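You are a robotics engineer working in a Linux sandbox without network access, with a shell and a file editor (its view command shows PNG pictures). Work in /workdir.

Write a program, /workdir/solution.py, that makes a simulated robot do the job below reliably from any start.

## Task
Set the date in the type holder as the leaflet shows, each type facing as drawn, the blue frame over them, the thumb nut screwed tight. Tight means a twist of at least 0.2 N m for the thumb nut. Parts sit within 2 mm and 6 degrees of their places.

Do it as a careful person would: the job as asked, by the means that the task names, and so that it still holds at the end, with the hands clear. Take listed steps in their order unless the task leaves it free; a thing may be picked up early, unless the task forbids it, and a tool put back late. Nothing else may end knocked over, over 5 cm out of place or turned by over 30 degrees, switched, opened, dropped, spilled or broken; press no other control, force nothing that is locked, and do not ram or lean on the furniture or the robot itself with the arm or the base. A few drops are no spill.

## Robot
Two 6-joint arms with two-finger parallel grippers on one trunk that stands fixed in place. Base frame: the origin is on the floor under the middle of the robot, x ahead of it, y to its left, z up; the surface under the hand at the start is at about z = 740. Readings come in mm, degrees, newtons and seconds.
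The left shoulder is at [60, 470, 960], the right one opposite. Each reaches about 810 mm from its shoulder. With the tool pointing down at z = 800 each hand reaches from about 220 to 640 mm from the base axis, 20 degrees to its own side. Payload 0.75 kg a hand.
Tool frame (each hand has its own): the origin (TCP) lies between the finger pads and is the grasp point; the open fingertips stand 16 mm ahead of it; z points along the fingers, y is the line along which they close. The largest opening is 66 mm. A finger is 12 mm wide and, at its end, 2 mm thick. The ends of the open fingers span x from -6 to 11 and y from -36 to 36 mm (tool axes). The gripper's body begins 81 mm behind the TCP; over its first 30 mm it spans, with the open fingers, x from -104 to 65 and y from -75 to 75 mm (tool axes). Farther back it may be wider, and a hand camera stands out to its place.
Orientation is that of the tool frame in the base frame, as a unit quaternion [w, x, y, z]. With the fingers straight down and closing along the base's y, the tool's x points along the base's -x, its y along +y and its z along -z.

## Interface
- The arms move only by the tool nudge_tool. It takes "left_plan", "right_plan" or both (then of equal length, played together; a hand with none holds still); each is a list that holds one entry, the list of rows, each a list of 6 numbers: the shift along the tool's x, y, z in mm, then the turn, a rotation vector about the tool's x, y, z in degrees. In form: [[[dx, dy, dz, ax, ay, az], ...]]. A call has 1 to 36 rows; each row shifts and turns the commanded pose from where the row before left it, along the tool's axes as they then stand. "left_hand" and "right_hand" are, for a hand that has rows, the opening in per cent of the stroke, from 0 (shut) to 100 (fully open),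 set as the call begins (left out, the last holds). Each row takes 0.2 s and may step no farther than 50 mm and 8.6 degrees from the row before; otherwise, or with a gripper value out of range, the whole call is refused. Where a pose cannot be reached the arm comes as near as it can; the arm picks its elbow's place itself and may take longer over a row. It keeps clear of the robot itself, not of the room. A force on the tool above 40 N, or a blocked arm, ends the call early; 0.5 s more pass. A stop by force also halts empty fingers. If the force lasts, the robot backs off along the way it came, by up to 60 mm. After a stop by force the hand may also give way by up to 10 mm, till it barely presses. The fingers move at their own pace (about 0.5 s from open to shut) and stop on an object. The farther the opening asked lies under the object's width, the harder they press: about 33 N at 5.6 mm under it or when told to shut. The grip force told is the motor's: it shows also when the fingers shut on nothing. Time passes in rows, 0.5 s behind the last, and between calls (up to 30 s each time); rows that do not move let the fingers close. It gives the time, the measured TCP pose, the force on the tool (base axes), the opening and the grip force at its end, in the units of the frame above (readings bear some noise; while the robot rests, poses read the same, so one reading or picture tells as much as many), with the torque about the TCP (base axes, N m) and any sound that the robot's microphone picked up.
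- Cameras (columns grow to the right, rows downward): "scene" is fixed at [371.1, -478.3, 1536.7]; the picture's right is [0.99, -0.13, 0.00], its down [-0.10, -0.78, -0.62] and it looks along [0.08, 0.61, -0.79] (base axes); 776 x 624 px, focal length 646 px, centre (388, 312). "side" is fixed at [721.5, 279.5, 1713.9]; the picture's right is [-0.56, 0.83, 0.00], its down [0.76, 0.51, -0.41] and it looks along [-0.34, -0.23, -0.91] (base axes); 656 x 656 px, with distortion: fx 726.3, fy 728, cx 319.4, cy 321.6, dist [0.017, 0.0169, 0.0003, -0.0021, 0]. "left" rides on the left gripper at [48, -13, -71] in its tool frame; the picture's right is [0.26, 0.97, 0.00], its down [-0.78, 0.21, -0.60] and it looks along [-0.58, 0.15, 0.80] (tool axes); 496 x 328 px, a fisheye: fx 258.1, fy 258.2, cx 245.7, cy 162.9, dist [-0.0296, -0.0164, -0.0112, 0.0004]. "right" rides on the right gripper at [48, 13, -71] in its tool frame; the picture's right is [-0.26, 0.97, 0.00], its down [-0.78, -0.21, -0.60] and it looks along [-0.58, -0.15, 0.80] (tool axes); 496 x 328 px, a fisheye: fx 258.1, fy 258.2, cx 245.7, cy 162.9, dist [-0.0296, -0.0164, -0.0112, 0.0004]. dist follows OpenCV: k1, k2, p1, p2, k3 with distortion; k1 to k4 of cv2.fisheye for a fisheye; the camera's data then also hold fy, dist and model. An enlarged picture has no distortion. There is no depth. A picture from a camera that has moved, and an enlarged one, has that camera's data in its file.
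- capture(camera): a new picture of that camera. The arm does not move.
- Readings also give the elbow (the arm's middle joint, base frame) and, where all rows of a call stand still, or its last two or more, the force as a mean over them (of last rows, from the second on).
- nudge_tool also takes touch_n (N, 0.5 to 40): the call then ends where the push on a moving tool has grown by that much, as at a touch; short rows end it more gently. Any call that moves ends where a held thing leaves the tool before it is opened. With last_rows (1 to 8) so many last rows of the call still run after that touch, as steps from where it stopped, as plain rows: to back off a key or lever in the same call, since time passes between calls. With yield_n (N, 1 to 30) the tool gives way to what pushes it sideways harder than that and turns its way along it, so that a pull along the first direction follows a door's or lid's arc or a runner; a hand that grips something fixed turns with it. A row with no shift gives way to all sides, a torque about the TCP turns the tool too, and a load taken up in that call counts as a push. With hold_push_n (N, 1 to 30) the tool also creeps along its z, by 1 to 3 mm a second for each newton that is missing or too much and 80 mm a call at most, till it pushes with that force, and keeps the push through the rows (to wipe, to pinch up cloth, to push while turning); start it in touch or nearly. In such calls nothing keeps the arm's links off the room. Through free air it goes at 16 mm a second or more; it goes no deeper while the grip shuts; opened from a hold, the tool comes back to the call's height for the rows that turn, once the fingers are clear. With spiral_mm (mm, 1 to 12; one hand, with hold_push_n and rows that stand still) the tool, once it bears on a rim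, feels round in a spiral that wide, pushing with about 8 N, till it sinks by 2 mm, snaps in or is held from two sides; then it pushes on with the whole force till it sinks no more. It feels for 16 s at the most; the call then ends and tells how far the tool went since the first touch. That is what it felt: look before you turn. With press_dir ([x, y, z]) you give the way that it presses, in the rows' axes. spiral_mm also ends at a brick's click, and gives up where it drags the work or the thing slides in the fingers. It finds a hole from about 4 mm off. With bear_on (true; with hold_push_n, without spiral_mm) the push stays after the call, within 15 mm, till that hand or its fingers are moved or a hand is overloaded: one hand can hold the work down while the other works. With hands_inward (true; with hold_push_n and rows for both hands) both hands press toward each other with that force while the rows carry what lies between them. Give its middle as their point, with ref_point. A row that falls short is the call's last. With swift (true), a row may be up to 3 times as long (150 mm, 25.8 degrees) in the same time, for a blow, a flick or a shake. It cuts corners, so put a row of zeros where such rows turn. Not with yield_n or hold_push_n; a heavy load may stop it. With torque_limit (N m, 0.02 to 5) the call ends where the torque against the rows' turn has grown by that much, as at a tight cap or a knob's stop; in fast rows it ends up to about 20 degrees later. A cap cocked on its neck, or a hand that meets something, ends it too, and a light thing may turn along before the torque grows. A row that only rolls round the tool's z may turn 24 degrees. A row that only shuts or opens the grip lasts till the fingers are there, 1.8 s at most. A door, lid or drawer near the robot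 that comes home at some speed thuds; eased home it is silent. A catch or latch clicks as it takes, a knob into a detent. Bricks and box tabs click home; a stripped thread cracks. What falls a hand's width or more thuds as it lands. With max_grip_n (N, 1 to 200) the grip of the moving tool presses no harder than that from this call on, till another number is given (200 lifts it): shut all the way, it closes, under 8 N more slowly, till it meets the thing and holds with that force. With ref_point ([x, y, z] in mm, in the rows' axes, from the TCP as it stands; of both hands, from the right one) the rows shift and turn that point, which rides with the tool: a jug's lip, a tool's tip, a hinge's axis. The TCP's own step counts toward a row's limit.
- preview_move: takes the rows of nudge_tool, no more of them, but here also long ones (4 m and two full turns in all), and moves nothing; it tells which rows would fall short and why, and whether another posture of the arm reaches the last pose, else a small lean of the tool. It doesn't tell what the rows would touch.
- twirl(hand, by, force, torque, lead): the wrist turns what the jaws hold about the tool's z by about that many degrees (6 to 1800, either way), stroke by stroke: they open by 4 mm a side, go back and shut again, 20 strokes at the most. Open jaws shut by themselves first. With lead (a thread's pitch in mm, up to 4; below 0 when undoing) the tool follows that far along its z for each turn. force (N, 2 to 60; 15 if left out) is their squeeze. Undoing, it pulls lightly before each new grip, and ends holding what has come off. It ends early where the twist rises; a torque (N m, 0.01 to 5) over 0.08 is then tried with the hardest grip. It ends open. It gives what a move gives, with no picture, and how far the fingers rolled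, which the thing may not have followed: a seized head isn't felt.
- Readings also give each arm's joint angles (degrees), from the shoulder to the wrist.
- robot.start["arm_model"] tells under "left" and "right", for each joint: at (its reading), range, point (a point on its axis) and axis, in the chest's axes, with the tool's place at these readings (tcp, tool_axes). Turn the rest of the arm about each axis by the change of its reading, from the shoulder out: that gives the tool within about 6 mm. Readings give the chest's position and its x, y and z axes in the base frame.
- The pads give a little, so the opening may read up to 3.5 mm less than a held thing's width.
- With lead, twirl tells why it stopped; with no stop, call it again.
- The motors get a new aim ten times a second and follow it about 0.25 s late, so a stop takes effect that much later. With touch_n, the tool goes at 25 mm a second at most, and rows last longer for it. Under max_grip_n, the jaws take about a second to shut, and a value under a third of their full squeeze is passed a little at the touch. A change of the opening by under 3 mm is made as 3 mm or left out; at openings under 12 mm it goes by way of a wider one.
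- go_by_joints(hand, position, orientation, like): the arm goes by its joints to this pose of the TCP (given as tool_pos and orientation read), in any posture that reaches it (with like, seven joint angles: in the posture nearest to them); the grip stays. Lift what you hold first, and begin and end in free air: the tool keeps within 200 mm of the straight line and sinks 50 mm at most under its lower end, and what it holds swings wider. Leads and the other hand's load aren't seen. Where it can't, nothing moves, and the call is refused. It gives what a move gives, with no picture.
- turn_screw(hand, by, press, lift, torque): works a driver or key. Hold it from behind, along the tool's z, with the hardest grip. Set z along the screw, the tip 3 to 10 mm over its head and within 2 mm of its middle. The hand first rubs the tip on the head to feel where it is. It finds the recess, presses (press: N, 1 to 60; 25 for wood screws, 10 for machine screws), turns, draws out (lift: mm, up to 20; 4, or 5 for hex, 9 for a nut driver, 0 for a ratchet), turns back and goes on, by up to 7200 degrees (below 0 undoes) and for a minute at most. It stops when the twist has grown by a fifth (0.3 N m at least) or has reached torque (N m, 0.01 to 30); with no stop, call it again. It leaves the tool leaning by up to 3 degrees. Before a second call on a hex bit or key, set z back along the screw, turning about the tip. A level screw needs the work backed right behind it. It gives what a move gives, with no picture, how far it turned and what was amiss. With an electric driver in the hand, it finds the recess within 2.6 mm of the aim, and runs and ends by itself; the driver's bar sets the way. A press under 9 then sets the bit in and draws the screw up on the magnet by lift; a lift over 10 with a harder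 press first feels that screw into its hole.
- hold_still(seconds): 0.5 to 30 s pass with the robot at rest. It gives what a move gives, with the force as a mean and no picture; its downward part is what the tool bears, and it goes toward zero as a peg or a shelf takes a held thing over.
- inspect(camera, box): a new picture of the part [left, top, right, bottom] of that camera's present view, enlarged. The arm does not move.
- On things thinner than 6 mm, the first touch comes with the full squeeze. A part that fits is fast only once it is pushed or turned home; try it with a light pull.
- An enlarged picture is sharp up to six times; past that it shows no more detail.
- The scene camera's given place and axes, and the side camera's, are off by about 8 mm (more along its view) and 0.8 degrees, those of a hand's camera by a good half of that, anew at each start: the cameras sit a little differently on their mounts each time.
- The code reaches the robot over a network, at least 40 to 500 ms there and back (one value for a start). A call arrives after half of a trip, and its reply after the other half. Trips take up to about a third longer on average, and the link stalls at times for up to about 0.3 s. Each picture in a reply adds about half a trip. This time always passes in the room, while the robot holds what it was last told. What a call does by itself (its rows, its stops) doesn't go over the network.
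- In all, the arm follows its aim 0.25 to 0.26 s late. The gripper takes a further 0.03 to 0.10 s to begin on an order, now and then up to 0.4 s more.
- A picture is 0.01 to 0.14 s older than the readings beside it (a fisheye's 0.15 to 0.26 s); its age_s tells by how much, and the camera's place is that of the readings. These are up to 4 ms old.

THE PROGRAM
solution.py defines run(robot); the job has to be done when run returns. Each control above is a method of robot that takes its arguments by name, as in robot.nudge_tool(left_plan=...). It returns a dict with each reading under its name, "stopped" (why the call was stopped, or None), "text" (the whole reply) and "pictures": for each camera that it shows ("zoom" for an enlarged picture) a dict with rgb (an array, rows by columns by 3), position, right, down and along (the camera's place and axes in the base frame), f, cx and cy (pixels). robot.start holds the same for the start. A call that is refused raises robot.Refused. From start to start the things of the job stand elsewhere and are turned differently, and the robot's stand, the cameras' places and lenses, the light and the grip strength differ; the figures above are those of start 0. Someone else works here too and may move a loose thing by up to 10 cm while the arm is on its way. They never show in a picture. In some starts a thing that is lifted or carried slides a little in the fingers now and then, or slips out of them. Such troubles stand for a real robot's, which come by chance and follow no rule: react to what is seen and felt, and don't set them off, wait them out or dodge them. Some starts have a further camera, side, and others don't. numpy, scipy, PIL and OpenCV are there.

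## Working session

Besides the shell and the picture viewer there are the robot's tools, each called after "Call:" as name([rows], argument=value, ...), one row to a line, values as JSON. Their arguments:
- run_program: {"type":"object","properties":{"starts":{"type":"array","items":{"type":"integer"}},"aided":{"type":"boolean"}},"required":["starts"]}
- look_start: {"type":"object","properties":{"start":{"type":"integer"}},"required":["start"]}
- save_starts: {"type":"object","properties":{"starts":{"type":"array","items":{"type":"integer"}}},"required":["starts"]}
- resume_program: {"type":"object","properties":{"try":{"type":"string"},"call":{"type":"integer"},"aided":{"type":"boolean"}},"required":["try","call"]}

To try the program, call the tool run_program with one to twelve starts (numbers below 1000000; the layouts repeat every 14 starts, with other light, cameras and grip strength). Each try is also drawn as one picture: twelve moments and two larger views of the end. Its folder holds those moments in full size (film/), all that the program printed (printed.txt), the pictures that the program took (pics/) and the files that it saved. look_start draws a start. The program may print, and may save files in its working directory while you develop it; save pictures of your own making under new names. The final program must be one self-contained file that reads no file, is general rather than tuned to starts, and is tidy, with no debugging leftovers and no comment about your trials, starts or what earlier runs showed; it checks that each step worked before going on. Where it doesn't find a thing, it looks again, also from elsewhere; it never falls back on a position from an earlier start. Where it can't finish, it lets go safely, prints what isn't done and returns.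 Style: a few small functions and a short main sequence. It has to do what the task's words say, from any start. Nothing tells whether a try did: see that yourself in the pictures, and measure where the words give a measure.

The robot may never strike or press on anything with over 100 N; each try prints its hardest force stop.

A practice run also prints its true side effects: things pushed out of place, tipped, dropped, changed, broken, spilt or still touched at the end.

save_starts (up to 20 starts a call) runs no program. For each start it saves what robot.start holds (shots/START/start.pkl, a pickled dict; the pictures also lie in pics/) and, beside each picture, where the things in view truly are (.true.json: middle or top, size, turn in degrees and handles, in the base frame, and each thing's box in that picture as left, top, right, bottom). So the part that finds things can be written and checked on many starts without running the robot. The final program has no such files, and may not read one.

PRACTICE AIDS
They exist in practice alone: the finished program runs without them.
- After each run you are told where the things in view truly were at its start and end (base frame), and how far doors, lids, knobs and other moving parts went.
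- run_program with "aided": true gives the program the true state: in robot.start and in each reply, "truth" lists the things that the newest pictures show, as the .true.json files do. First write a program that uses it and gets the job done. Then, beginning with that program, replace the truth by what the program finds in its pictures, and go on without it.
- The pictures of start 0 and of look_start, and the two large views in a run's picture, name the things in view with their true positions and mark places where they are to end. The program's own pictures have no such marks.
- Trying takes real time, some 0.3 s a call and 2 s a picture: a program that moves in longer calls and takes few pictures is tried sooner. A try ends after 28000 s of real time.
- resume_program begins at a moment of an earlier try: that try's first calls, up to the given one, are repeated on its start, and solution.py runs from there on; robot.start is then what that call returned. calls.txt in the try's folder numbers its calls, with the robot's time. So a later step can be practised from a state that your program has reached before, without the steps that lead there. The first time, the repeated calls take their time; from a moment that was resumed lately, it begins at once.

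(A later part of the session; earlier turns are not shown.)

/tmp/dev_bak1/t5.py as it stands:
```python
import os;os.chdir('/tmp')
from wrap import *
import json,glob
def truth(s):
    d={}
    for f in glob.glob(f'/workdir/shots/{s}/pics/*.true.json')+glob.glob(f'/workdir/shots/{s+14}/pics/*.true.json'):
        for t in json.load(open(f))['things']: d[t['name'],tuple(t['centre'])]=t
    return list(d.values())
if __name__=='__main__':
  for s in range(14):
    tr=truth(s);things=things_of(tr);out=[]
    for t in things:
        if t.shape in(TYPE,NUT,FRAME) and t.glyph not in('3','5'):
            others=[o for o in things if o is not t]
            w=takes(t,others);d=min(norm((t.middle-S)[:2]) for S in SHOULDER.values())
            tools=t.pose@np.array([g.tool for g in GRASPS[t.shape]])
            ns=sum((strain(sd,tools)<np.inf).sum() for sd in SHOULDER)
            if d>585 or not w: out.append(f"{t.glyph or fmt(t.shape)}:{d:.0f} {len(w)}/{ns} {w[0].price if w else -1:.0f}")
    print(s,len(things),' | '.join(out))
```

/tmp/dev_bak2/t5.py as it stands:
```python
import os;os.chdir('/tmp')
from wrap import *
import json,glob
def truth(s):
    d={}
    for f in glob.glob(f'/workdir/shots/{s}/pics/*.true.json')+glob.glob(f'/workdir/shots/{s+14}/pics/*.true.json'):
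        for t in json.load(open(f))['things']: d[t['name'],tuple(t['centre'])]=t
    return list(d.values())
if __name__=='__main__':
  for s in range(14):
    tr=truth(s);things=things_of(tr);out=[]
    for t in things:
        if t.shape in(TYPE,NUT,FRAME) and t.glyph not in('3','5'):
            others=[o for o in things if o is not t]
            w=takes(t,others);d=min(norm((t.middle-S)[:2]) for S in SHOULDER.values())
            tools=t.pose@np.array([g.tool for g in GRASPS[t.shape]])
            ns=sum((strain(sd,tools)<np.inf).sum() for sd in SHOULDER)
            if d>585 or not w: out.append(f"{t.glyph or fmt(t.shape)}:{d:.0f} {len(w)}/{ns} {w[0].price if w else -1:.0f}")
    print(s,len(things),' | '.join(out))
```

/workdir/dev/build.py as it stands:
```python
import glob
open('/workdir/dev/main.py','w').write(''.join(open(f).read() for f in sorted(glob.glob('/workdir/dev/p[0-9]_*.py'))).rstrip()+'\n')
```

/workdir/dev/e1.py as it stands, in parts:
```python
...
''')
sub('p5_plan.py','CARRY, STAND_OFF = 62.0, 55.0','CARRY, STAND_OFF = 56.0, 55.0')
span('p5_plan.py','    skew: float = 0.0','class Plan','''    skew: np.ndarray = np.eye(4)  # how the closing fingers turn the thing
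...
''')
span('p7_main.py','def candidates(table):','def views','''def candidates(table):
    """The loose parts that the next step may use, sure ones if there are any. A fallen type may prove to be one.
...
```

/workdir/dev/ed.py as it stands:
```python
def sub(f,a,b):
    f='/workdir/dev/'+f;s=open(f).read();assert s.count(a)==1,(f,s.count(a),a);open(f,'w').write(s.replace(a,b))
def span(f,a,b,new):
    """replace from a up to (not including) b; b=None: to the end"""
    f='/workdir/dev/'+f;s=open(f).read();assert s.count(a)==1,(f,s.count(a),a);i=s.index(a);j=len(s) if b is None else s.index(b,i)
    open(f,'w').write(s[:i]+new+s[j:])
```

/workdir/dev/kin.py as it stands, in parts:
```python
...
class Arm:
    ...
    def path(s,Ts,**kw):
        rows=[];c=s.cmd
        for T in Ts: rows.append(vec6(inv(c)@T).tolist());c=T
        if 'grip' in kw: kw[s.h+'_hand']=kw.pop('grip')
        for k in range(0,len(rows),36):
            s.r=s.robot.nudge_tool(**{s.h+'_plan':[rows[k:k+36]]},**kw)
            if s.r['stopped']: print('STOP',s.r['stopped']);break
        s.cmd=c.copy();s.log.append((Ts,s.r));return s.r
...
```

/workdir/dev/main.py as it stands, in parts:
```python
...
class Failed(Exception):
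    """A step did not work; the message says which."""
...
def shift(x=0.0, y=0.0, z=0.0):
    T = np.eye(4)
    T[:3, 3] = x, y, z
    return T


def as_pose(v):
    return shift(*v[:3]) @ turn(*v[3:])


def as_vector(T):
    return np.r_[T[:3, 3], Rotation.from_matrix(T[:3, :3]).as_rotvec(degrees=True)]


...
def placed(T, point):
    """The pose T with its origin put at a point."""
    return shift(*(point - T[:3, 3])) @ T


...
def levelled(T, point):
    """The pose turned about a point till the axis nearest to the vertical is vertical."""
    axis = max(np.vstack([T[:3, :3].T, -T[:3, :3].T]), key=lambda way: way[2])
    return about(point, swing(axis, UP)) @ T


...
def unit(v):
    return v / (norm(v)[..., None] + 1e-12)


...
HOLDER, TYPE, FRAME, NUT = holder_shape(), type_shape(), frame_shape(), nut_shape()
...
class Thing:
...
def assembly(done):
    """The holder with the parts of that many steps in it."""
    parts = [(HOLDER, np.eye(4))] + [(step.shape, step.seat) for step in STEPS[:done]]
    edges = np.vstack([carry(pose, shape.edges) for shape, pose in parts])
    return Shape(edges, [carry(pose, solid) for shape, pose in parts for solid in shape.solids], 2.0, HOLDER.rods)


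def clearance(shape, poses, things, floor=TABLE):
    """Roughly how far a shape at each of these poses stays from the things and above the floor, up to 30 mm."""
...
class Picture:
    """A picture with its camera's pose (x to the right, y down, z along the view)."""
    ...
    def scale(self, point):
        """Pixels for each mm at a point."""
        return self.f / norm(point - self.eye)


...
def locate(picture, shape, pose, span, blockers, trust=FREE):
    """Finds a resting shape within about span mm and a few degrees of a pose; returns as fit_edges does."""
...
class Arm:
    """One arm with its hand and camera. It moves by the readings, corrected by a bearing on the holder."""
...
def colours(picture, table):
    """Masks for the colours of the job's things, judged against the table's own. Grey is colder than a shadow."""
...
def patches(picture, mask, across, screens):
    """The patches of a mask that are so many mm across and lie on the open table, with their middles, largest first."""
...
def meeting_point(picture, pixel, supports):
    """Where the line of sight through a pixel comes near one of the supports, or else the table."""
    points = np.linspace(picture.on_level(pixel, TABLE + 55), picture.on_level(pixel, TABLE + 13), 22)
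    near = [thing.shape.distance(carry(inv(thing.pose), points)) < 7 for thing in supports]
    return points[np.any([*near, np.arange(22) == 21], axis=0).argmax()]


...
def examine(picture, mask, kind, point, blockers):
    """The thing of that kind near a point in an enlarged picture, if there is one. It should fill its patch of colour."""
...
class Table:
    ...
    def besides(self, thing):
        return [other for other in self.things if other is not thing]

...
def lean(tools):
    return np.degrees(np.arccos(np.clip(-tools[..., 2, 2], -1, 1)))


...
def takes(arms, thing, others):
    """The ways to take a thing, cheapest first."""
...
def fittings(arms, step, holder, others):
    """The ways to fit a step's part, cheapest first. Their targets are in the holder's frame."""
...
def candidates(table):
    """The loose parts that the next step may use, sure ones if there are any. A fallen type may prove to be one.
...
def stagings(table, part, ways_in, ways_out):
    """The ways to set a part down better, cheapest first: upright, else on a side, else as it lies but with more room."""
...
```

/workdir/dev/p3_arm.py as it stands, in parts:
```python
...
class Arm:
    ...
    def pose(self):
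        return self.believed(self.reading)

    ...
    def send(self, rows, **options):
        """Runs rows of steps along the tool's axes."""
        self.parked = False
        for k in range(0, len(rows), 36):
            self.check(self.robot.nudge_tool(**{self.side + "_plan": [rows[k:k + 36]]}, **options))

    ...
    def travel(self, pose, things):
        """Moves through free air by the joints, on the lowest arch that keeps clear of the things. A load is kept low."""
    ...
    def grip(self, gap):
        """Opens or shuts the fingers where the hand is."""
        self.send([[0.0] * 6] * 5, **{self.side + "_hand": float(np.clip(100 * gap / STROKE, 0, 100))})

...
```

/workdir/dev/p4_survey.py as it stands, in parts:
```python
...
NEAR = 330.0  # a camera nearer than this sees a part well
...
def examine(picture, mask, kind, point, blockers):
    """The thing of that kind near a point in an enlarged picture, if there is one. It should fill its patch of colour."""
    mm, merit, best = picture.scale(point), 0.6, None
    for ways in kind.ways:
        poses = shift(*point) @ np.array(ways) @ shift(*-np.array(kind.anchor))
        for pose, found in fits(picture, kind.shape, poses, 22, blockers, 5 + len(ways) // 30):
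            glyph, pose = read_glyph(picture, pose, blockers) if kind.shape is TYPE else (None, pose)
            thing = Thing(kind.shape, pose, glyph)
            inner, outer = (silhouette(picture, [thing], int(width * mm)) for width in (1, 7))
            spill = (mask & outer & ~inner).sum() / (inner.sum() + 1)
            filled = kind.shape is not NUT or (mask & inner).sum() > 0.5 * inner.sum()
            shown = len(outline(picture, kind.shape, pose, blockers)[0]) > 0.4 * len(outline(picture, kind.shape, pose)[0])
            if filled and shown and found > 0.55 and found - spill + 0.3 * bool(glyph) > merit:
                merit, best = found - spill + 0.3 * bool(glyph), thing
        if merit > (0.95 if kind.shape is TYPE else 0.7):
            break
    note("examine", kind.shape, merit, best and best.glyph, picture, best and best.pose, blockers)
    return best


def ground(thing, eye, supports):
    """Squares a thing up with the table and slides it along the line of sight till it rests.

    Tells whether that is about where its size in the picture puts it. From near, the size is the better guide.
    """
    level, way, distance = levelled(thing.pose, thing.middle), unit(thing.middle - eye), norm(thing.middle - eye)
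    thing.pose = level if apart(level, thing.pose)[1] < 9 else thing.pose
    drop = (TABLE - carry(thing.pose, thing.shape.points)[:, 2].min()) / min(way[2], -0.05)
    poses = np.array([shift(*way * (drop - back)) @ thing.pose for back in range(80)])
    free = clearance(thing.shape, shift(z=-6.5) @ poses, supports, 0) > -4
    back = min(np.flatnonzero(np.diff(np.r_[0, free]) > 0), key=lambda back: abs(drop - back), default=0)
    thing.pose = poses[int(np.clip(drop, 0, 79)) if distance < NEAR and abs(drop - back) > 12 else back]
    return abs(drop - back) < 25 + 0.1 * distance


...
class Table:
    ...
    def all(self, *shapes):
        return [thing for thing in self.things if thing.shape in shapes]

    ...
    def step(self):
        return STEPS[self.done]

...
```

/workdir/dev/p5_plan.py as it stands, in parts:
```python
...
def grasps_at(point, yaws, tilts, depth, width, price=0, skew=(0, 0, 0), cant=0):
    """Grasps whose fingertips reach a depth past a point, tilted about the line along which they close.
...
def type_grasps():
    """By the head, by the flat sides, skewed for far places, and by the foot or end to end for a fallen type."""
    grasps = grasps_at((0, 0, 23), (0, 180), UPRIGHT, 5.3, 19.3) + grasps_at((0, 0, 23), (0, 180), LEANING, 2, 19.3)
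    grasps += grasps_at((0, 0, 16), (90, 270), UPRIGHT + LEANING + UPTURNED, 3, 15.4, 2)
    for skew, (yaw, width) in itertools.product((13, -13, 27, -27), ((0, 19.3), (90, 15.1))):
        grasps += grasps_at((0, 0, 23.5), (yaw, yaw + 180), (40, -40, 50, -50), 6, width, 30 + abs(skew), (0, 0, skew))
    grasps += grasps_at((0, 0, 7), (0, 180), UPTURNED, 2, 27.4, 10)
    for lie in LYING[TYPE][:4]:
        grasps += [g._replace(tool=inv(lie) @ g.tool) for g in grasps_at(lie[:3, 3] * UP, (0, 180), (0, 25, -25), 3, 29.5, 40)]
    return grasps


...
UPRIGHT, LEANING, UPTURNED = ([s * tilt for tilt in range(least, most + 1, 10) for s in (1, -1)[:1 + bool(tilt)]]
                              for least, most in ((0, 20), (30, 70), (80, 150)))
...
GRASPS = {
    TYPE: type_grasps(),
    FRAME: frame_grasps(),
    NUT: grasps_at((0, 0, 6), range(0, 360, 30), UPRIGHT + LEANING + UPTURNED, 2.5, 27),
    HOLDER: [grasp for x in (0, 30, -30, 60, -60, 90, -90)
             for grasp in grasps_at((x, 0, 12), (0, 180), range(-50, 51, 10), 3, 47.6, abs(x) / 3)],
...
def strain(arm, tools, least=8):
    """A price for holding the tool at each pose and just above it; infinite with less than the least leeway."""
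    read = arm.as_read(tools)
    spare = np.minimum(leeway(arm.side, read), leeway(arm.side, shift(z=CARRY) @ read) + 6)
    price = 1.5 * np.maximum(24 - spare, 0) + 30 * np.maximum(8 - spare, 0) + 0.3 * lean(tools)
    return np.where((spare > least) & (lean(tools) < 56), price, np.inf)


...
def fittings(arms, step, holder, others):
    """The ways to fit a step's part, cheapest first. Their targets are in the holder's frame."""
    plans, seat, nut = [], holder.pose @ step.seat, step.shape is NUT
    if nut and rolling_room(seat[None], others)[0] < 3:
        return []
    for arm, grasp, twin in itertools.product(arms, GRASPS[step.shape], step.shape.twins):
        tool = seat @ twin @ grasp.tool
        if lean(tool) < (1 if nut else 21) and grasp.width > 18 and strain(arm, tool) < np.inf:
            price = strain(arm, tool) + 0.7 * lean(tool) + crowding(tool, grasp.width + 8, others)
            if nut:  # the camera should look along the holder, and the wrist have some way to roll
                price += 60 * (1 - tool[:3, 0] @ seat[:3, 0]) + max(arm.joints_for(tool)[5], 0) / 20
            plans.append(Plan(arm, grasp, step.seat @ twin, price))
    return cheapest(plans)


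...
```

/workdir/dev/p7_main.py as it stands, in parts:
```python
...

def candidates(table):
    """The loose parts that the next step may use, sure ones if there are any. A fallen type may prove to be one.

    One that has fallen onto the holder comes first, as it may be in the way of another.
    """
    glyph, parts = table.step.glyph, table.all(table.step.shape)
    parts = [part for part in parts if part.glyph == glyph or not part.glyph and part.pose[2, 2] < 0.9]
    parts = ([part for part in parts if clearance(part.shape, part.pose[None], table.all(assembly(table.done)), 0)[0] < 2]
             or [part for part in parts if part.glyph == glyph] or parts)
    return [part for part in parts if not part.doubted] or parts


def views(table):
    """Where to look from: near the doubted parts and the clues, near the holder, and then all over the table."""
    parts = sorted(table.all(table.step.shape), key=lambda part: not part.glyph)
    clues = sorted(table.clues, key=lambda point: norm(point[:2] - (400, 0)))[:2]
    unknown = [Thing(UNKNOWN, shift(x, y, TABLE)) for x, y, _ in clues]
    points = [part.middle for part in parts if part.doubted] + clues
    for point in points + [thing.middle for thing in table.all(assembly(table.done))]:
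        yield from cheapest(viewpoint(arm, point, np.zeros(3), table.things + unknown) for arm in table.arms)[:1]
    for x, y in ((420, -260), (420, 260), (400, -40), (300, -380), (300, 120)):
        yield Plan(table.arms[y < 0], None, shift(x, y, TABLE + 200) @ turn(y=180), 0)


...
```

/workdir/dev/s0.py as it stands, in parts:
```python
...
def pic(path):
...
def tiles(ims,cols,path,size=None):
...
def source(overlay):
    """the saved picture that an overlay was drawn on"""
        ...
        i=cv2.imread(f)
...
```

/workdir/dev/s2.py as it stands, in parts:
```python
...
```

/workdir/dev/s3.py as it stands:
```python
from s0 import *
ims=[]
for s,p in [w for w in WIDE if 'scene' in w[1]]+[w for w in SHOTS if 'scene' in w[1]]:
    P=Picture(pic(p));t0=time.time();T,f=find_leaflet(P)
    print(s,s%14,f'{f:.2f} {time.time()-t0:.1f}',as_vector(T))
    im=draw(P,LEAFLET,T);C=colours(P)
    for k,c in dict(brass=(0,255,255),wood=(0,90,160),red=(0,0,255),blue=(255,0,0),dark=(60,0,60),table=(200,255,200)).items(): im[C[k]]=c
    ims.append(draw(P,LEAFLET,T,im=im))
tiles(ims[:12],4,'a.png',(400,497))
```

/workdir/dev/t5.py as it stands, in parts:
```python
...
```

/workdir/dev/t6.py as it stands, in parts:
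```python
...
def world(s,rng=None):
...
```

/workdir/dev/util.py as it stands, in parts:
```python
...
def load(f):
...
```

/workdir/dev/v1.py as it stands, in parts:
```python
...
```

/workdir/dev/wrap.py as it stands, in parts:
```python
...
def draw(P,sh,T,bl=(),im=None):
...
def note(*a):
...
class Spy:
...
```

View /workdir/v/a.png

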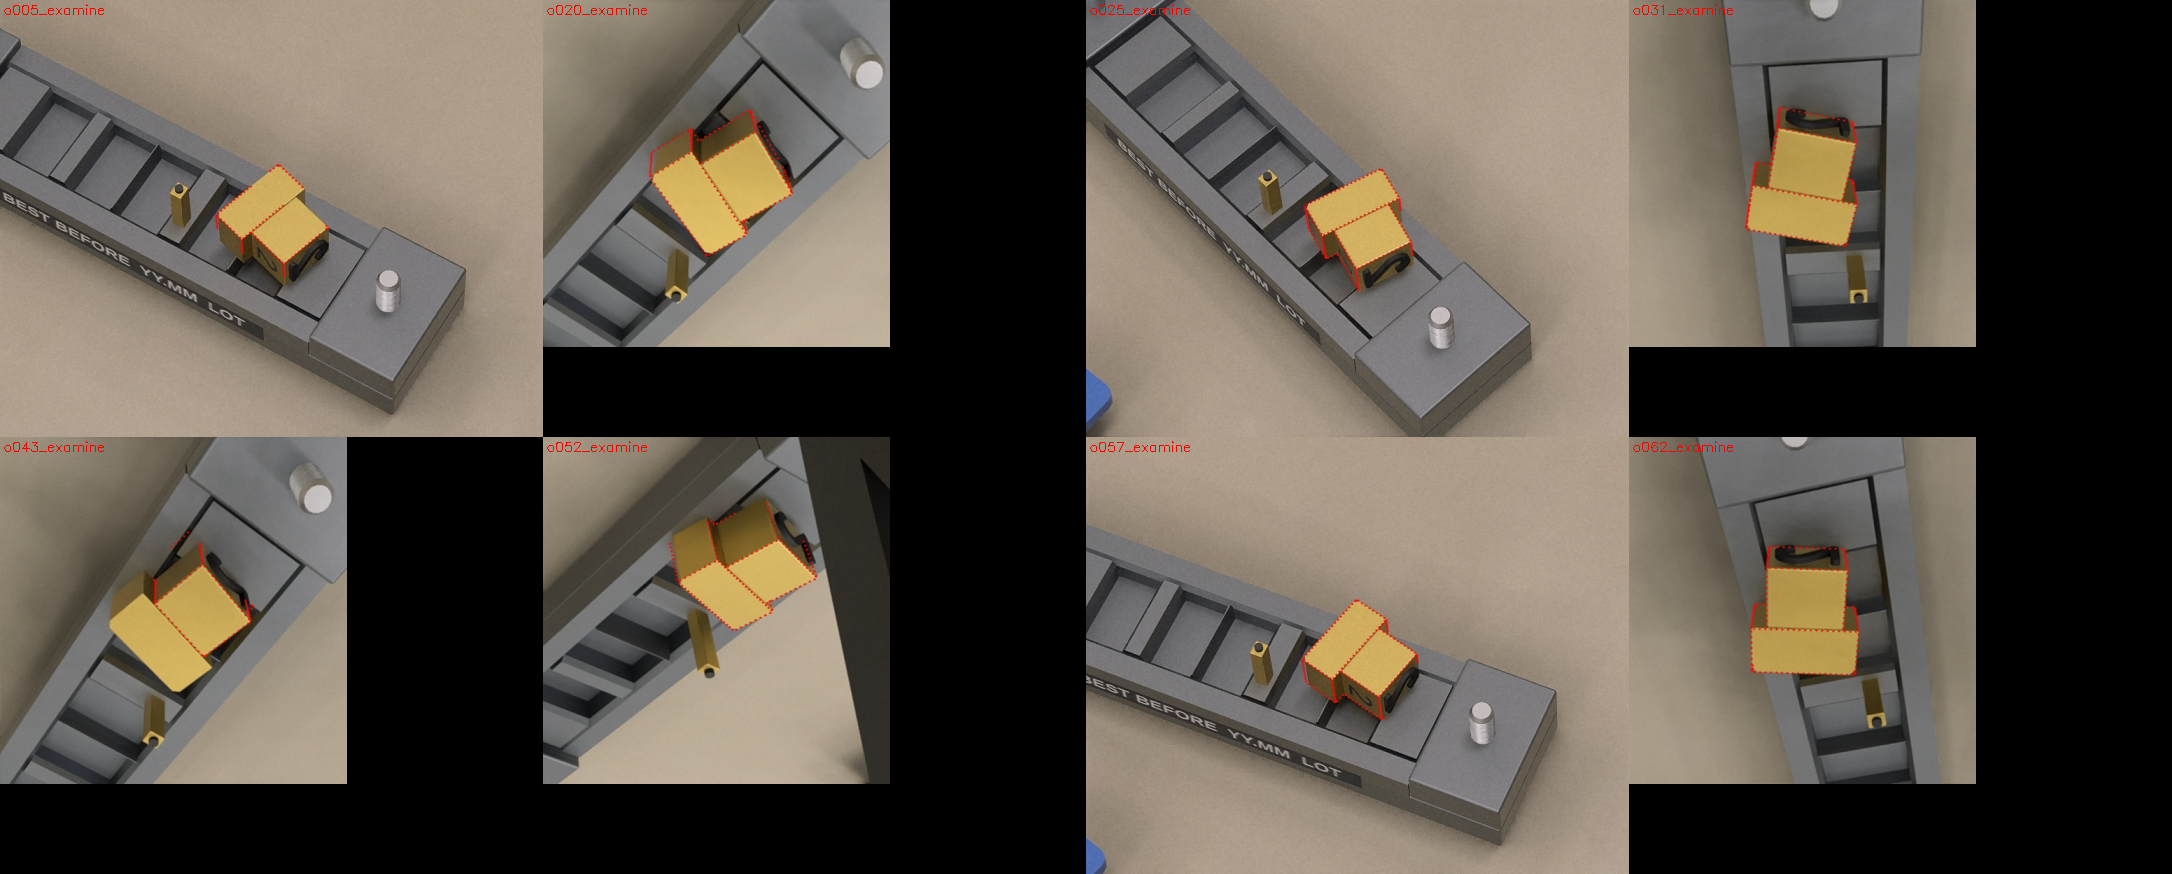

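```bash
cd /workdir/dev; cat > t10.py <<'E'
from t6 import *
T=world(6);h=T.holder;print(as_vector(h.pose))
part=[t for t in T.things if t.glyph=='2'][0];part.glyph=None
for z in (769,767,765,763,761):
  part.pose=as_pose([354.4,152.3,z,-122.1,16.7,118.1]);part.pose=levelled(part.pose,part.middle);part.pose=placed(part.pose,part.pose[:3,3]+(h.pose[:3,3]-np.array([385.5,152,740])))
  print(part.middle,clearance(TYPE,part.pose[None],[h],0),len(candidates(T)))
  wi,wo=takes(T.arms,part,T.besides(part)),fittings(T.arms,T.step,h,T.besides(part))
  print(len(wi),len(wo),[(w.arm.side,round(w.price),w.grasp.width,round(lean(w.grasp.tool))) for w in wi[:6]])
  print([(p.arm.side,p.price) for p in stagings(T,part,wi,wo)])
E
./py t10.py
```

```text
[ 385.5  151.9  740.    -0.    -0.  -178. ]
[340.4 155.8 768.5] [-0.5] 1
14 9 [('left', 24, 27.4, 90), ('left', 30, 27.4, 100), ('left', 32, 27.4, 80), ('left', 34, 27.4, 90), ('left', 35, 27.4, 110), ('left', 36, 27.4, 100)]
[('left', np.float64(268.68548043444775)), ('left', np.float64(279.9725227696065))]
[340.4 155.8 766.5] [-2.4] 1
6 9 [('left', 32, 27.4, 90), ('left', 38, 27.4, 100), ('left', 40, 27.4, 80), ('left', 43, 27.4, 110), ('left', 43, 27.4, 100), ('left', 44, 27.4, 90)]
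[('left', np.float64(276.68548043444775)), ('left', np.float64(287.9725227696065))]
[340.4 155.8 764.5] [-4.3] 1
0 9 []
[]
[340.4 155.8 762.5] [-6.3] 1
0 9 []
[]
[340.4 155.8 760.5] [-7.3] 1
0 9 []
[]
```

```bash
cd /workdir/dev; cat > e2.py <<'E'
from ed import *
sub('p4_survey.py','''    thing.pose = poses[int(np.clip(drop, 0, 79)) if distance < NEAR and abs(drop - back) > 12 else back]
''','''    unsure = abs(drop - back) > 12 or back > 9 and thing.shape is not FRAME
    thing.pose = poses[int(np.clip(drop, 0, 79)) if distance < NEAR and unsure else back]
''')
sub('p4_survey.py','''    Tells whether that is about where its size in the picture puts it. From near, the size is the better guide.
''','''    Tells whether that is about where its size in the picture puts it. From near, the size guides better in case of doubt.
''')
span('p7_main.py','def candidates(table):','def views','''def candidates(table):
    """The loose parts that the next step may use, sure ones if there are any. A fallen type may prove to be one.

    After a mishap, whichever lies on the holder comes first, as it may be in the way.
    """
    parts, holders = table.all(table.step.shape), table.all(assembly(table.done))
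    parts = ([part for part in parts if table.wary and clearance(part.shape, part.pose[None], holders, 0)[0] < 3]
             or [part for part in parts if part.glyph == table.step.glyph]
             or [part for part in parts if not part.glyph and part.pose[2, 2] < 0.9])
    return [part for part in parts if not part.doubted] or parts


''')
sub('p5_plan.py','''    grasps += grasps_at((0, 0, 7), (0, 180), UPTURNED, 2, 27.4, 10)
''','''    grasps += grasps_at((0, 0, 7), (0, 180), UPTURNED, 2, 27.4, 10) + grasps_at((0, 0, 7), (0, 180), UPTURNED, -2.5, 27.4, 70)
    grasps += grasps_at((0, 0, 23), (0, 180), UPRIGHT + LEANING + UPTURNED, -1.5, 19.3, 80)
''')
sub('p5_plan.py','''    """By the head, by the flat sides, skewed for far places, and by the foot or end to end for a fallen type."""''','''    """By the head, by the flat sides, skewed for far places; a fallen type also by the foot, shallowly or end to end."""''')
sub('p5_plan.py','''        if lean(tool) < (1 if nut else 21) and grasp.width > 18 and strain(arm, tool) < np.inf:''','''        if lean(tool) < (1 if nut else 21) and grasp.width > 18 and grasp.price < 70 and strain(arm, tool) < np.inf:''')
E
./py e2.py; python3 build.py; sed -i 's/part.glyph=None/part.glyph=None;T.wary=True/' t10.py; ./py t10.py; ./py - <<'E'
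from wrap import *
for sh in (TYPE,FRAME,NUT): print(len(GRASPS[sh]),sorted({round(g.price) for g in GRASPS[sh] if g.width>18 and lean(g.tool)<21}))
E
```

```text
[ 385.5  151.9  740.    -0.    -0.  -178. ]
[340.4 155.8 768.5] [-0.5] 1
40 9 [('left', 24, 27.4, 90), ('left', 30, 27.4, 100), ('left', 32, 27.4, 80), ('left', 34, 27.4, 90), ('left', 35, 27.4, 110), ('left', 36, 27.4, 100)]
[('left', np.float64(268.68548043444775)), ('left', np.float64(279.9725227696065))]
[340.4 155.8 766.5] [-2.4] 1
29 9 [('left', 32, 27.4, 90), ('left', 38, 27.4, 100), ('left', 40, 27.4, 80), ('left', 43, 27.4, 110), ('left', 43, 27.4, 100), ('left', 44, 27.4, 90)]
[('left', np.float64(276.68548043444775)), ('left', np.float64(287.9725227696065))]
[340.4 155.8 764.5] [-4.3] 1
19 9 [('left', 82, 27.4, 90), ('left', 90, 27.4, 100), ('left', 90, 27.4, 80), ('left', 91, 27.4, 90), ('left', 94, 27.4, 110), ('left', 95, 27.4, 100)]
[('left', np.float64(324.68548043444775)), ('left', np.float64(337.9725227696065))]
[340.4 155.8 762.5] [-6.3] 1
9 9 [('left', 90, 27.4, 90), ('left', 96, 27.4, 100), ('left', 98, 27.4, 80), ('left', 101, 27.4, 90), ('left', 102, 27.4, 110), ('left', 102, 27.4, 100)]
[('left', np.float64(332.68548043444775)), ('left', np.float64(345.9725227696065))]
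[340.4 155.8 760.5] [-7.3] 1
0 9 []
[]
306 [0, 80]
510 [0, 5, 10, 15, 20, 25, 30, 35, 40, 45, 50, 55]
372 [0]
```

Call:
resume_program(try="049_start146", call=130)

```text
start 146: the program ran to its end; ended at 680 s after 228 calls; force stops 0; side effects: none; picture: runs/056_start146/film.png
truly, at the start (base frame, mm): type holder middle [418.0, 153.0, 761.0], turned -178.0 degrees; figure one type middle [438.0, 33.0, 755.0], turned -66.0 degrees; letter kay type middle [297.0, -36.0, 755.0], turned -87.0 degrees; figure two type middle [616.0, -165.0, 755.0], turned -132.0 degrees; figure seven type middle [336.0, -131.0, 755.0], turned -86.0 degrees; figure two type middle [553.0, 19.0, 755.0], turned 106.0 degrees; blue clamp frame middle [440.0, 383.0, 758.0], turned -96.0 degrees; thumb nut middle [512.0, 88.0, 746.0], turned 104.0 degrees; figure five type middle [476.0, -126.0, 763.0], turned -90.0 degrees; frame rest middle [440.0, 383.0, 748.0], turned -96.0 degrees; blue dosing cup middle [515.0, 570.0, 758.0], turned -90.0 degrees; type board middle [505.0, -195.0, 744.0], turned -90.0 degrees; figure three type middle [534.0, -195.0, 763.0], turned -90.0 degrees; steel hopper middle [625.0, 550.0, 786.0], turned -90.0 degrees; blue dosing cup middle [440.0, 615.0, 758.0], turned -90.0 degrees; blue dosing cup middle [440.0, 690.0, 758.0], turned -90.0 degrees
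truly, at the end (base frame, mm): type holder middle [449.0, 215.0, 761.0], turned -178.0 degrees; figure one type middle [438.0, 33.0, 755.0], turned -66.0 degrees; letter kay type middle [297.0, -36.0, 755.0], turned -87.0 degrees; figure two type middle [372.0, 211.0, 767.0], turned -177.0 degrees; figure seven type middle [336.0, -131.0, 755.0], turned -86.0 degrees; figure two type middle [397.0, 112.0, 748.0], turned 96.0 degrees; blue clamp frame middle [440.0, 383.0, 758.0], turned -96.0 degrees; thumb nut middle [512.0, 88.0, 746.0], turned 104.0 degrees; frame rest middle [440.0, 383.0, 748.0], turned -96.0 degrees
done 1
```

```bash
cd /workdir; grep -v "hover\|press\| sight\| load \|examine.*[a-zD-F][a-zA-Z]* [01].[0-9]* None\|TYPE 1\.[0-9]* [1357K]" runs/056_start146/log.txt | cut -c1-200
```

```text
[4] calibrate left 1.00
[8] calibrate right 1.00
[21] examine 11 TYPE 1.23 2 [ 619.7 -160.   732.8    0.7   -0.5 -132.1]
[22] examine 12 NUT 0.87 None [510.8  99.1 741.3   0.2  -0.4  14.5]
[25] BEARING left 0.98 24.44 0.00 112.18 [-2.3 10.1  2.6] [-1.4  2.   1.6]
[30] BEARING right 0.92 62.87 40.00 163.17 [13.4 18.1  9. ] [-5.9  1.1 -3.1]
[35] LOOK right [ 610.6 -170.7  865.3 -131.9 -101.2  -23.3]
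[37] examine 15 TYPE 1.27 2 [ 634.2 -154.2  747.2    1.8   -3.8 -133.5]
[44] LOOK left [324.3 153.7 862.4  23.5 178.5  -0. ]
[49] LOOK left [396.9 150.9 870.5 -46.6 173.9   0. ]
[54] LOOK right [ 420. -260.  940.    0.  180.    0.]
[59] LOOK left [420. 260. 940.   0. 180.   0.]
[63] LOOK right [400. -40. 940.   0. 180.   0.]
[65] examine 22 TYPE 0.98 5 [ 492.  -120.2  750.6  -16.7  -16.6  -87.9]
[70] LOOK right [ 300. -380.  940.    0.  180.    0.]
[76] LOOK left [300. 120. 940.   0. 180.   0.]
[79] MOVE 0 drag shape None [416.  161.9 760.5] left 8.05 0.00 47.60 [ 413.5  220.2  740.     0.    -0.  -177.1]
[94] grip 47.70 47.60 [-0.4 -0.5 -1.1 -0.   0.4  0.1]
[98] dragged (1.10 0.32)
[107] examine 33 TYPE 1.28 2 [ 621.  -161.5  730.9    1.4   -0.  -132.5]
[110] BEARING left 0.95 24.58 0.00 112.18 [-3.6 10.3  1.5] [-1.6  1.6  1.5]
[113] examine 35 TYPE 1.26 2 [ 620.9 -161.4  730.9    1.4    0.2 -132.5]
[116] BEARING right 0.98 66.69 40.00 163.17 [8.8 4.  1.6] [-0.3  0.6 -3.4]
[119] examine 37 TYPE 1.27 2 [ 621.2 -161.7  730.5    1.4    0.1 -132.5]
[121] LOOK left [358.7 219.1 862.4  46.6 173.9  -0. ]
[125] MOVE 0 set_down TYPE None [370.9 213.5 769.3] left 265.45 0.00 27.40 [390.  105.5 748.  -69.3  69.3  69.3]
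[140] grip 27.40 27.40 [ 0.5 -0.7  1.2  0.4  0.4 -0.1]
[145] set down 7 0.46
[153] examine 44 TYPE 1.23 2 [399.8 101.3 737.9 -69.2  69.2  69.6]
[154] examine 45 TYPE 1.26 2 [ 621.2 -161.8  730.5    1.3   -0.  -132.4]
[155] MOVE 0 set_down TYPE 2 [ 633.8 -153.5  754.5] right 26.59 20.00 19.30 [ 370.    0.  740.   -0.   -0. -100.]
[172] grip 19.20 19.30 [ 1.5 -0.9 -0.8  0.1  0.1 -0.2]
[175] SLID [-0.9 -0.  -0.4  0.3 -4.8 -0. ]
[177] set down 7 3.23
[185] examine 50 TYPE 1.28 2 [363.4   3.3 730.3   0.    0.1 -98. ]
[187] LOOK left [384.8 101.5 858.  -90.  155.9   0. ]
[192] LOOK left [344.4  24.7 864.5  68.9 166.3  -0. ]
[194] examine 52 TYPE 1.19 2 [359.1   5.8 738.4  -0.4  -0.4 -97. ]
[195] MOVE 0 fit TYPE 2 [358.6   6.3 754.5] left 1.20 0.00 19.30 [44.5  0.  12.   0.   0.   0. ]
[210] grip 19.20 19.30 [ 0.3  0.2  0.8 -0.1  0.  -0.2]
[213] SLID [-0.2  0.1  3.   0.5  2.6 -0.3]
[226] DONE 1
```

```bash
cd /workdir; sed -n 1,40p runs/056_start146/log.txt | cut -c1-150; grep -n "18[0-9]\]\|19[0-4]\]" runs/056_start146/log.txt | cut -c1-150
```

```text
[4] calibrate left 1.00
[8] calibrate right 1.00
[11] examine 1 LEAFLET 1.00 None [783.3 113.9 737.1   0.5  -1.7 -85.9]
[12] examine 2 shape 0.98 None [ 386.   158.   734.6    1.6   -0.6 -177.1]
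[13] examine 3 FRAME 1.00 None [436.7 392.6 758.    0.4  -0.9  84.5]
[14] examine 4 BOARD 0.98 None [ 508.8 -189.9  732.4   -0.4   -0.4   90.2]
[15] examine 5 TYPE 0.88 None [ 359.5  144.7  752.8 -121.7   15.3  119.4]
[16] examine 6 TYPE 1.30 1 [439.4  39.8 734.9   0.1  -0.6 -65.6]
[17] examine 7 TYPE 1.29 K [298.5 -30.9 732.9   0.2  -0.5 -86.3]
[18] examine 8 TYPE 1.28 7 [ 337.8 -125.3  733.6    0.2   -0.7  -85.9]
[19] examine 9 TYPE 1.29 5 [ 480.6 -123.1  737.7    0.    -0.2  -89.5]
[20] examine 10 TYPE 1.26 3 [ 540.  -192.9  737.2    0.    -0.4  -89.7]
[21] examine 11 TYPE 1.23 2 [ 619.7 -160.   732.8    0.7   -0.5 -132.1]
[22] examine 12 NUT 0.87 None [510.8  99.1 741.3   0.2  -0.4  14.5]
[25] sight 13 left shape 0.98 gap 65.50 in tool [-37.5 -16.  132.3]
[25] BEARING left 0.98 24.44 0.00 112.18 [-2.3 10.1  2.6] [-1.4  2.   1.6]
[30] sight 14 right shape 0.92 gap 65.90 in tool [-64.1 -17.5 170.8]
[30] BEARING right 0.92 62.87 40.00 163.17 [13.4 18.1  9. ] [-5.9  1.1 -3.1]
[35] LOOK right [ 610.6 -170.7  865.3 -131.9 -101.2  -23.3]
[37] examine 15 TYPE 1.27 2 [ 634.2 -154.2  747.2    1.8   -3.8 -133.5]
[38] examine 16 TYPE 1.28 5 [ 494.  -113.5  751.9   -1.3   -4.8  -90.6]
[39] examine 17 TYPE 1.28 1 [459.2  44.7 734.1  -1.6  -3.6 -66.4]
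[40] examine 18 TYPE 1.28 K [316.1 -22.  731.8  -1.2  -4.2 -87.7]
[44] LOOK left [324.3 153.7 862.4  23.5 178.5  -0. ]
[46] examine 19 TYPE 0.60 None None
[49] LOOK left [396.9 150.9 870.5 -46.6 173.9   0. ]
[51] examine 20 TYPE 0.60 None None
[54] LOOK right [ 420. -260.  940.    0.  180.    0.]
[56] examine 21 TYPE 1.26 1 [454.5  49.2 735.4  -1.7  -2.4 -65.7]
[59] LOOK left [420. 260. 940.   0. 180.   0.]
[63] LOOK right [400. -40. 940.   0. 180.   0.]
[65] examine 22 TYPE 0.98 5 [ 492.  -120.2  750.6  -16.7  -16.6  -87.9]
[66] examine 23 TYPE 1.22 3 [ 545.7 -177.6  759.8   -2.5   -1.6  -89.6]
[67] examine 24 TYPE 1.26 1 [445.2  51.  744.9  -2.6  -0.6 -65.5]
[70] LOOK right [ 300. -380.  940.    0.  180.    0.]
[72] examine 25 TYPE 1.28 7 [ 357.3 -116.6  734.9   -1.4   -4.   -86.1]
[73] examine 26 TYPE 1.21 K [318.8 -19.8 727.1  -1.6  -4.5 -87.1]
[76] LOOK left [300. 120. 940.   0. 180.   0.]
[78] examine 27 TYPE 0.60 None None
[79] MOVE 0 drag shape None [416.  161.9 760.5] left 8.05 0.00 47.60 [ 413.5  220.2  740.     0.    -0.  -177.1]
75:[185] examine 50 TYPE 1.28 2 [363.4   3.3 730.3   0.    0.1 -98. ]
76:[187] LOOK left [384.8 101.5 858.  -90.  155.9   0. ]
77:[189] examine 51 TYPE 0.84 None [394.2 106.4 747.3 -71.1  67.4  65.9]
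78:[192] LOOK left [344.4  24.7 864.5  68.9 166.3  -0. ]
79:[194] examine 52 TYPE 1.19 2 [359.1   5.8 738.4  -0.4  -0.4 -97. ]
```

```bash
cd /workdir/dev; cat > d146.py <<'E'
from s0 import *
import pickle
cases=[('056',19,(418,153,-178)),('056',20,(418,153,-178)),('056',27,(418,153,-178)),('054',20,(418,153,-178)),('054',43,None),('054',31,None),('054',52,None),('054',62,None)]
out=[]
for r,n,h in cases:
    o=glob.glob(f'/workdir/runs/{r}_start146/o{n:03d}_*')[0];src=source(o);d=pic(src);P=Picture(d)
    log=[l for l in open(f'/workdir/runs/{r}_start146/log.txt') if ' examine ' in l and ' shape ' in l and int(l.split()[2])<n][-1]
    H=as_pose(np.array(log[log.rindex('[')+1:log.rindex(']')].split(),float));H=levelled(H,H[:3,3]);H[2,3]=TABLE
    T,f=locate(P,HOLDER,H,25,[]);P.pose=H@inv(T)@P.pose
    print(r,n,src,f,as_vector(inv(H)@T));out.append((d,P.pose,H))
pickle.dump(out,open('/tmp/d146.pkl','wb'))
E
./py d146.py; cat > d146b.py <<'E'
from s0 import *
import pickle
ims=[]
for d,pose,H in pickle.load(open('/tmp/d146.pkl','rb')):
    P=Picture(d,pose);h=Thing(HOLDER,H)
    rgb=P.rgb.reshape(-1,3).astype(np.float32);t=np.median(rgb[(rgb[:,0]-rgb[:,2]>15)&(rgb[:,0]-rgb[:,2]<50)&(rgb[:,0]>130)],axis=0)
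    mask=colours(P,t)['brass'];region,px=next(patches(P,mask,(13,60),[]));point=meeting_point(P,px,[h])
    t0=time.time();th=examine(P,mask,KINDS[4],point,[h])
    print(point,None if th is None else (th.middle,th.pose[2,:3]),round(time.time()-t0,1))
    im=draw(P,TYPE,th.pose,[h]) if th else P.rgb[...,::-1].copy();ims.append(im);m=P.rgb[...,::-1].copy();m[~mask]//=4;ims.append(m)
tiles(ims,8,'a.png',(250,250))
E
./py d146b.py; tail -8 log.txt
```

```text
056 19 /workdir/runs/056_start146/pics/208_zoom.png 0.9413793103448276 [-2.7  8.   1.1 -0.9  0.6 -1.5]
056 20 /workdir/runs/056_start146/pics/214_zoom.png 0.9421768707482994 [-2.8  5.5  0.1 -0.9  1.4 -1.4]
056 27 /workdir/runs/056_start146/pics/244_zoom.png 0.9064327485380117 [-6.2  6.1  1.9 -1.   0.9 -1. ]
054 20 /workdir/runs/054_start146/pics/208_zoom.png 0.8917378917378918 [-3.5  6.7  1.8 -0.8  1.4 -1.5]
054 43 /workdir/runs/054_start146/pics/300_zoom.png 0.8857938718662952 [-2.   7.   1.7 -0.8  1.3 -1.2]
054 31 /workdir/runs/054_start146/pics/255_zoom.png 0.9238754325259516 [-4.1  6.7  0.8 -1.3  0.1 -1.3]
054 52 /workdir/runs/054_start146/pics/338_zoom.png 0.8188775510204082 [-1.8  7.8  4.5 -0.1  1.7 -0.9]
054 62 /workdir/runs/054_start146/pics/381_zoom.png 0.8963210702341137 [-2.2  8.1  0.8 -1.   0.6 -1.5]
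[351.2 153.  755. ] None 0.7
[340.1 157.4 755. ] None 0.7
[349.8 156.  755. ] (array([342. , 152.7, 769. ]), array([-1.,  0., -0.])) 0.6
[348.5 157.4 755. ] (array([342.6, 152.8, 768.3]), array([-1.,  0., -0.])) 0.6
[396.  133.3 755. ] None 0.6
[381.5 199.7 755. ] (array([373.3, 202.2, 768.4]), array([-1.,  0., -0.])) 0.6
[399.2 143.5 755. ] (array([390.4, 130. , 767.6]), array([-1., -0., -0.])) 0.6
[387.6 191.3 755. ] (array([378.2, 191.3, 769.2]), array([ 1., -0.,  0.])) 0.7
```

View /workdir/v/a.png

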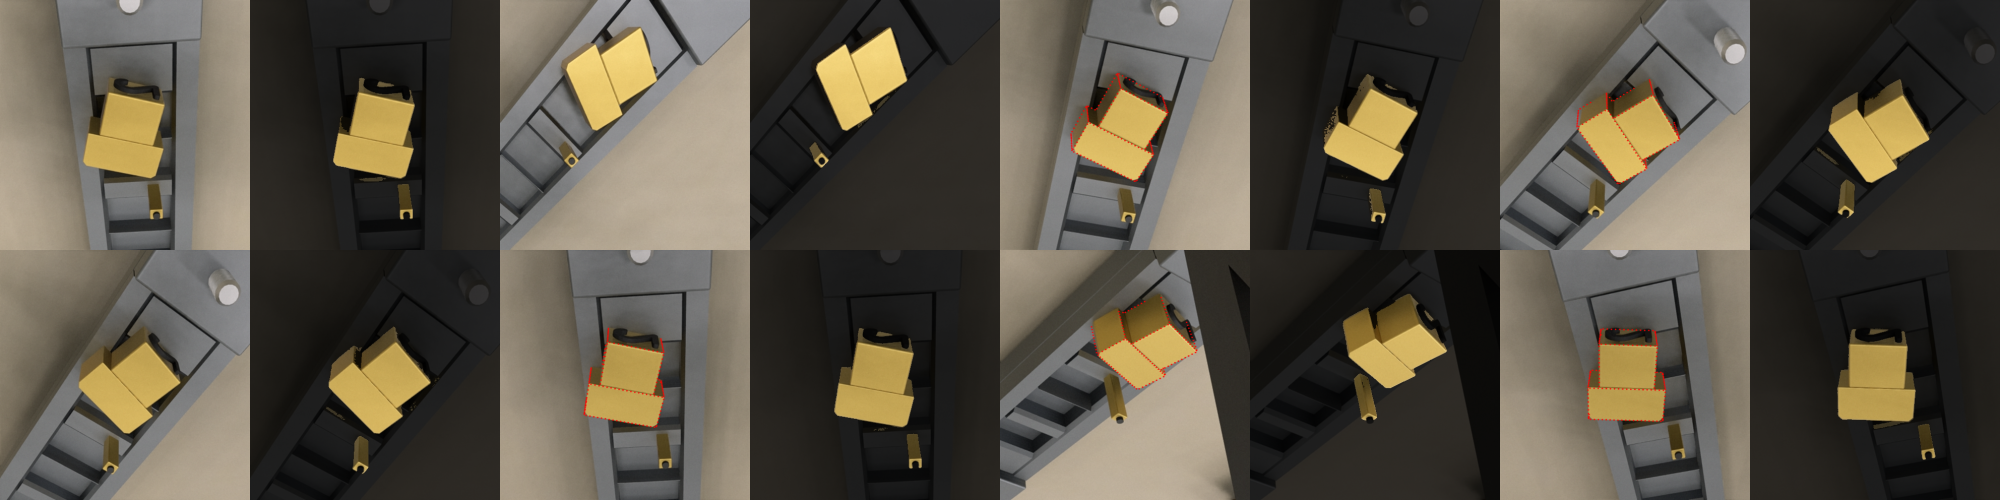

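```bash
cd /workdir/dev; cat > e3.py <<'E'
from ed import *
sub('p4_survey.py','''    mm, merit, best = picture.scale(point), 0.6, None
    for ways in kind.ways:
        poses = shift(*point) @ np.array(ways) @ shift(*-np.array(kind.anchor))
''','''    mm, merit, best = picture.scale(point), 0.6, None
    for ways, raised in itertools.product(kind.ways, (0, 15)):
        poses = shift(*point + unit(picture.eye - point) * raised) @ np.array(ways) @ shift(*-np.array(kind.anchor))
''')
E
./py e3.py; python3 build.py; ./py d146b.py; tail -8 log.txt; ls s1.py s2.py s3.py u*.py v1.py; head -30 s1.py
```

```text
[351.2 153.  755. ] (array([342.1, 152.7, 768.8]), array([-1., -0., -0.])) 1.6
[340.1 157.4 755. ] (array([342.3, 152.7, 768.7]), array([-1.,  0., -0.])) 1.7
[349.8 156.  755. ] (array([342.1, 152.9, 768.6]), array([-1., -0., -0.])) 1.6
[348.5 157.4 755. ] (array([342. , 152.7, 768.7]), array([-1.,  0.,  0.])) 1.6
[396.  133.3 755. ] (array([389.6, 128.6, 769. ]), array([-1.,  0., -0.])) 1.5
[381.5 199.7 755. ] (array([373.3, 202.2, 768.4]), array([-1.,  0., -0.])) 1.5
[399.2 143.5 755. ] (array([390.4, 130. , 767.6]), array([-1., -0., -0.])) 1.6
[387.6 191.3 755. ] (array([378.2, 191.3, 769.2]), array([ 1., -0.,  0.])) 1.6
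s1.py
s2.py
s3.py
u1.py
u2.py
u3.py
u4.py
util.py
v1.py
from s0 import *
ims=[];plot=np.full((900,900,3),255,np.uint8)
for s,p in WIDE+SHOTS:
    P=Picture(pic(p));g=np.array([(x,y,TABLE) for x in range(280,620,10) for y in range(-400,400,10)],float)
    u=P.pixels(g);u=u[P.shows(u)].astype(int);c=P.rgb[u[:,1],u[:,0]].astype(float);c=c[c.sum(1)>=np.median(c.sum(1))];tab=np.median(c,0)
    L=np.log((cv2.GaussianBlur(P.rgb.astype(np.float32),(0,0),0.7)+8)/(tab+8));a=L[...,0]-L[...,1];b=L[...,1]-L[...,2];v=L.mean(2)
    if (s,p) in WIDE and 'scene' in p: ims.append(P.rgb[...,::-1])
    for t in known(s):
        q=P.pixels(t.middle)
        if not P.shows(q,12) or 'side' in p and s<20: continue
        x,y=q.astype(int);r=9
        for k in range(40):
            i,j=y+np.random.randint(-r,r),x+np.random.randint(-r,r)
            cv2.circle(plot,(int(450+a[i,j]*500),int(500-b[i,j]*400)),1,tuple(map(int,P.rgb[i,j,::-1])),-1)
for k in np.arange(-1,1.3,0.1):
    cv2.line(plot,(int(450+k*500),0),(int(450+k*500),900),(0,0,0) if abs(k)<.01 else (225,225,225));cv2.line(plot,(0,int(500-k*400)),(900,int(500-k*400)),(0,0,0) if abs(k)<.01 else (225,225,225))
cv2.imwrite('/workdir/v/b.png',plot);tiles(ims,4,'a.png',(400,497))
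```

```bash
cd /workdir; cat >> dev/wrap.py <<'E'

def stress(robot,chance=0.3,most=3):
    """lets the load fall on purpose now and then, to practise the recovery"""
    rng=np.random.default_rng(int(abs(robot.start['left_tool_pos'][0]*1000+robot.start['right_tool_pos'][1]*10)));n=[0];send=Arm.send;travel=Arm.travel;flag=[0]
    def tr(s,pose,things):
        flag[0]=bool(s.load) and n[0]<most and rng.random()<chance
        try: travel(s,pose,things)
        finally: flag[0]=0
    def sd(s,rows,**o):
        if not flag[0]: return send(s,rows,**o)
        flag[0]=0;n[0]+=1;k=max(1,int(len(rows)*rng.uniform(.35,.95)));send(s,rows[:k],**o)
        note('DROP',s.load.shape,(s.pose@s.load.pose)[:3,3]);s.grip(s.gap+12);s.grip(0);s.aim=None
        raise Failed('dropped on purpose')
    Arm.send=sd;Arm.travel=tr;main.run(Spy(robot))
E
cat > solution.py <<'E'
import sys;sys.path.insert(0,'/workdir/dev')
from wrap import *
def run(robot):
    stress(robot)
E
```

```text
(no output)
```

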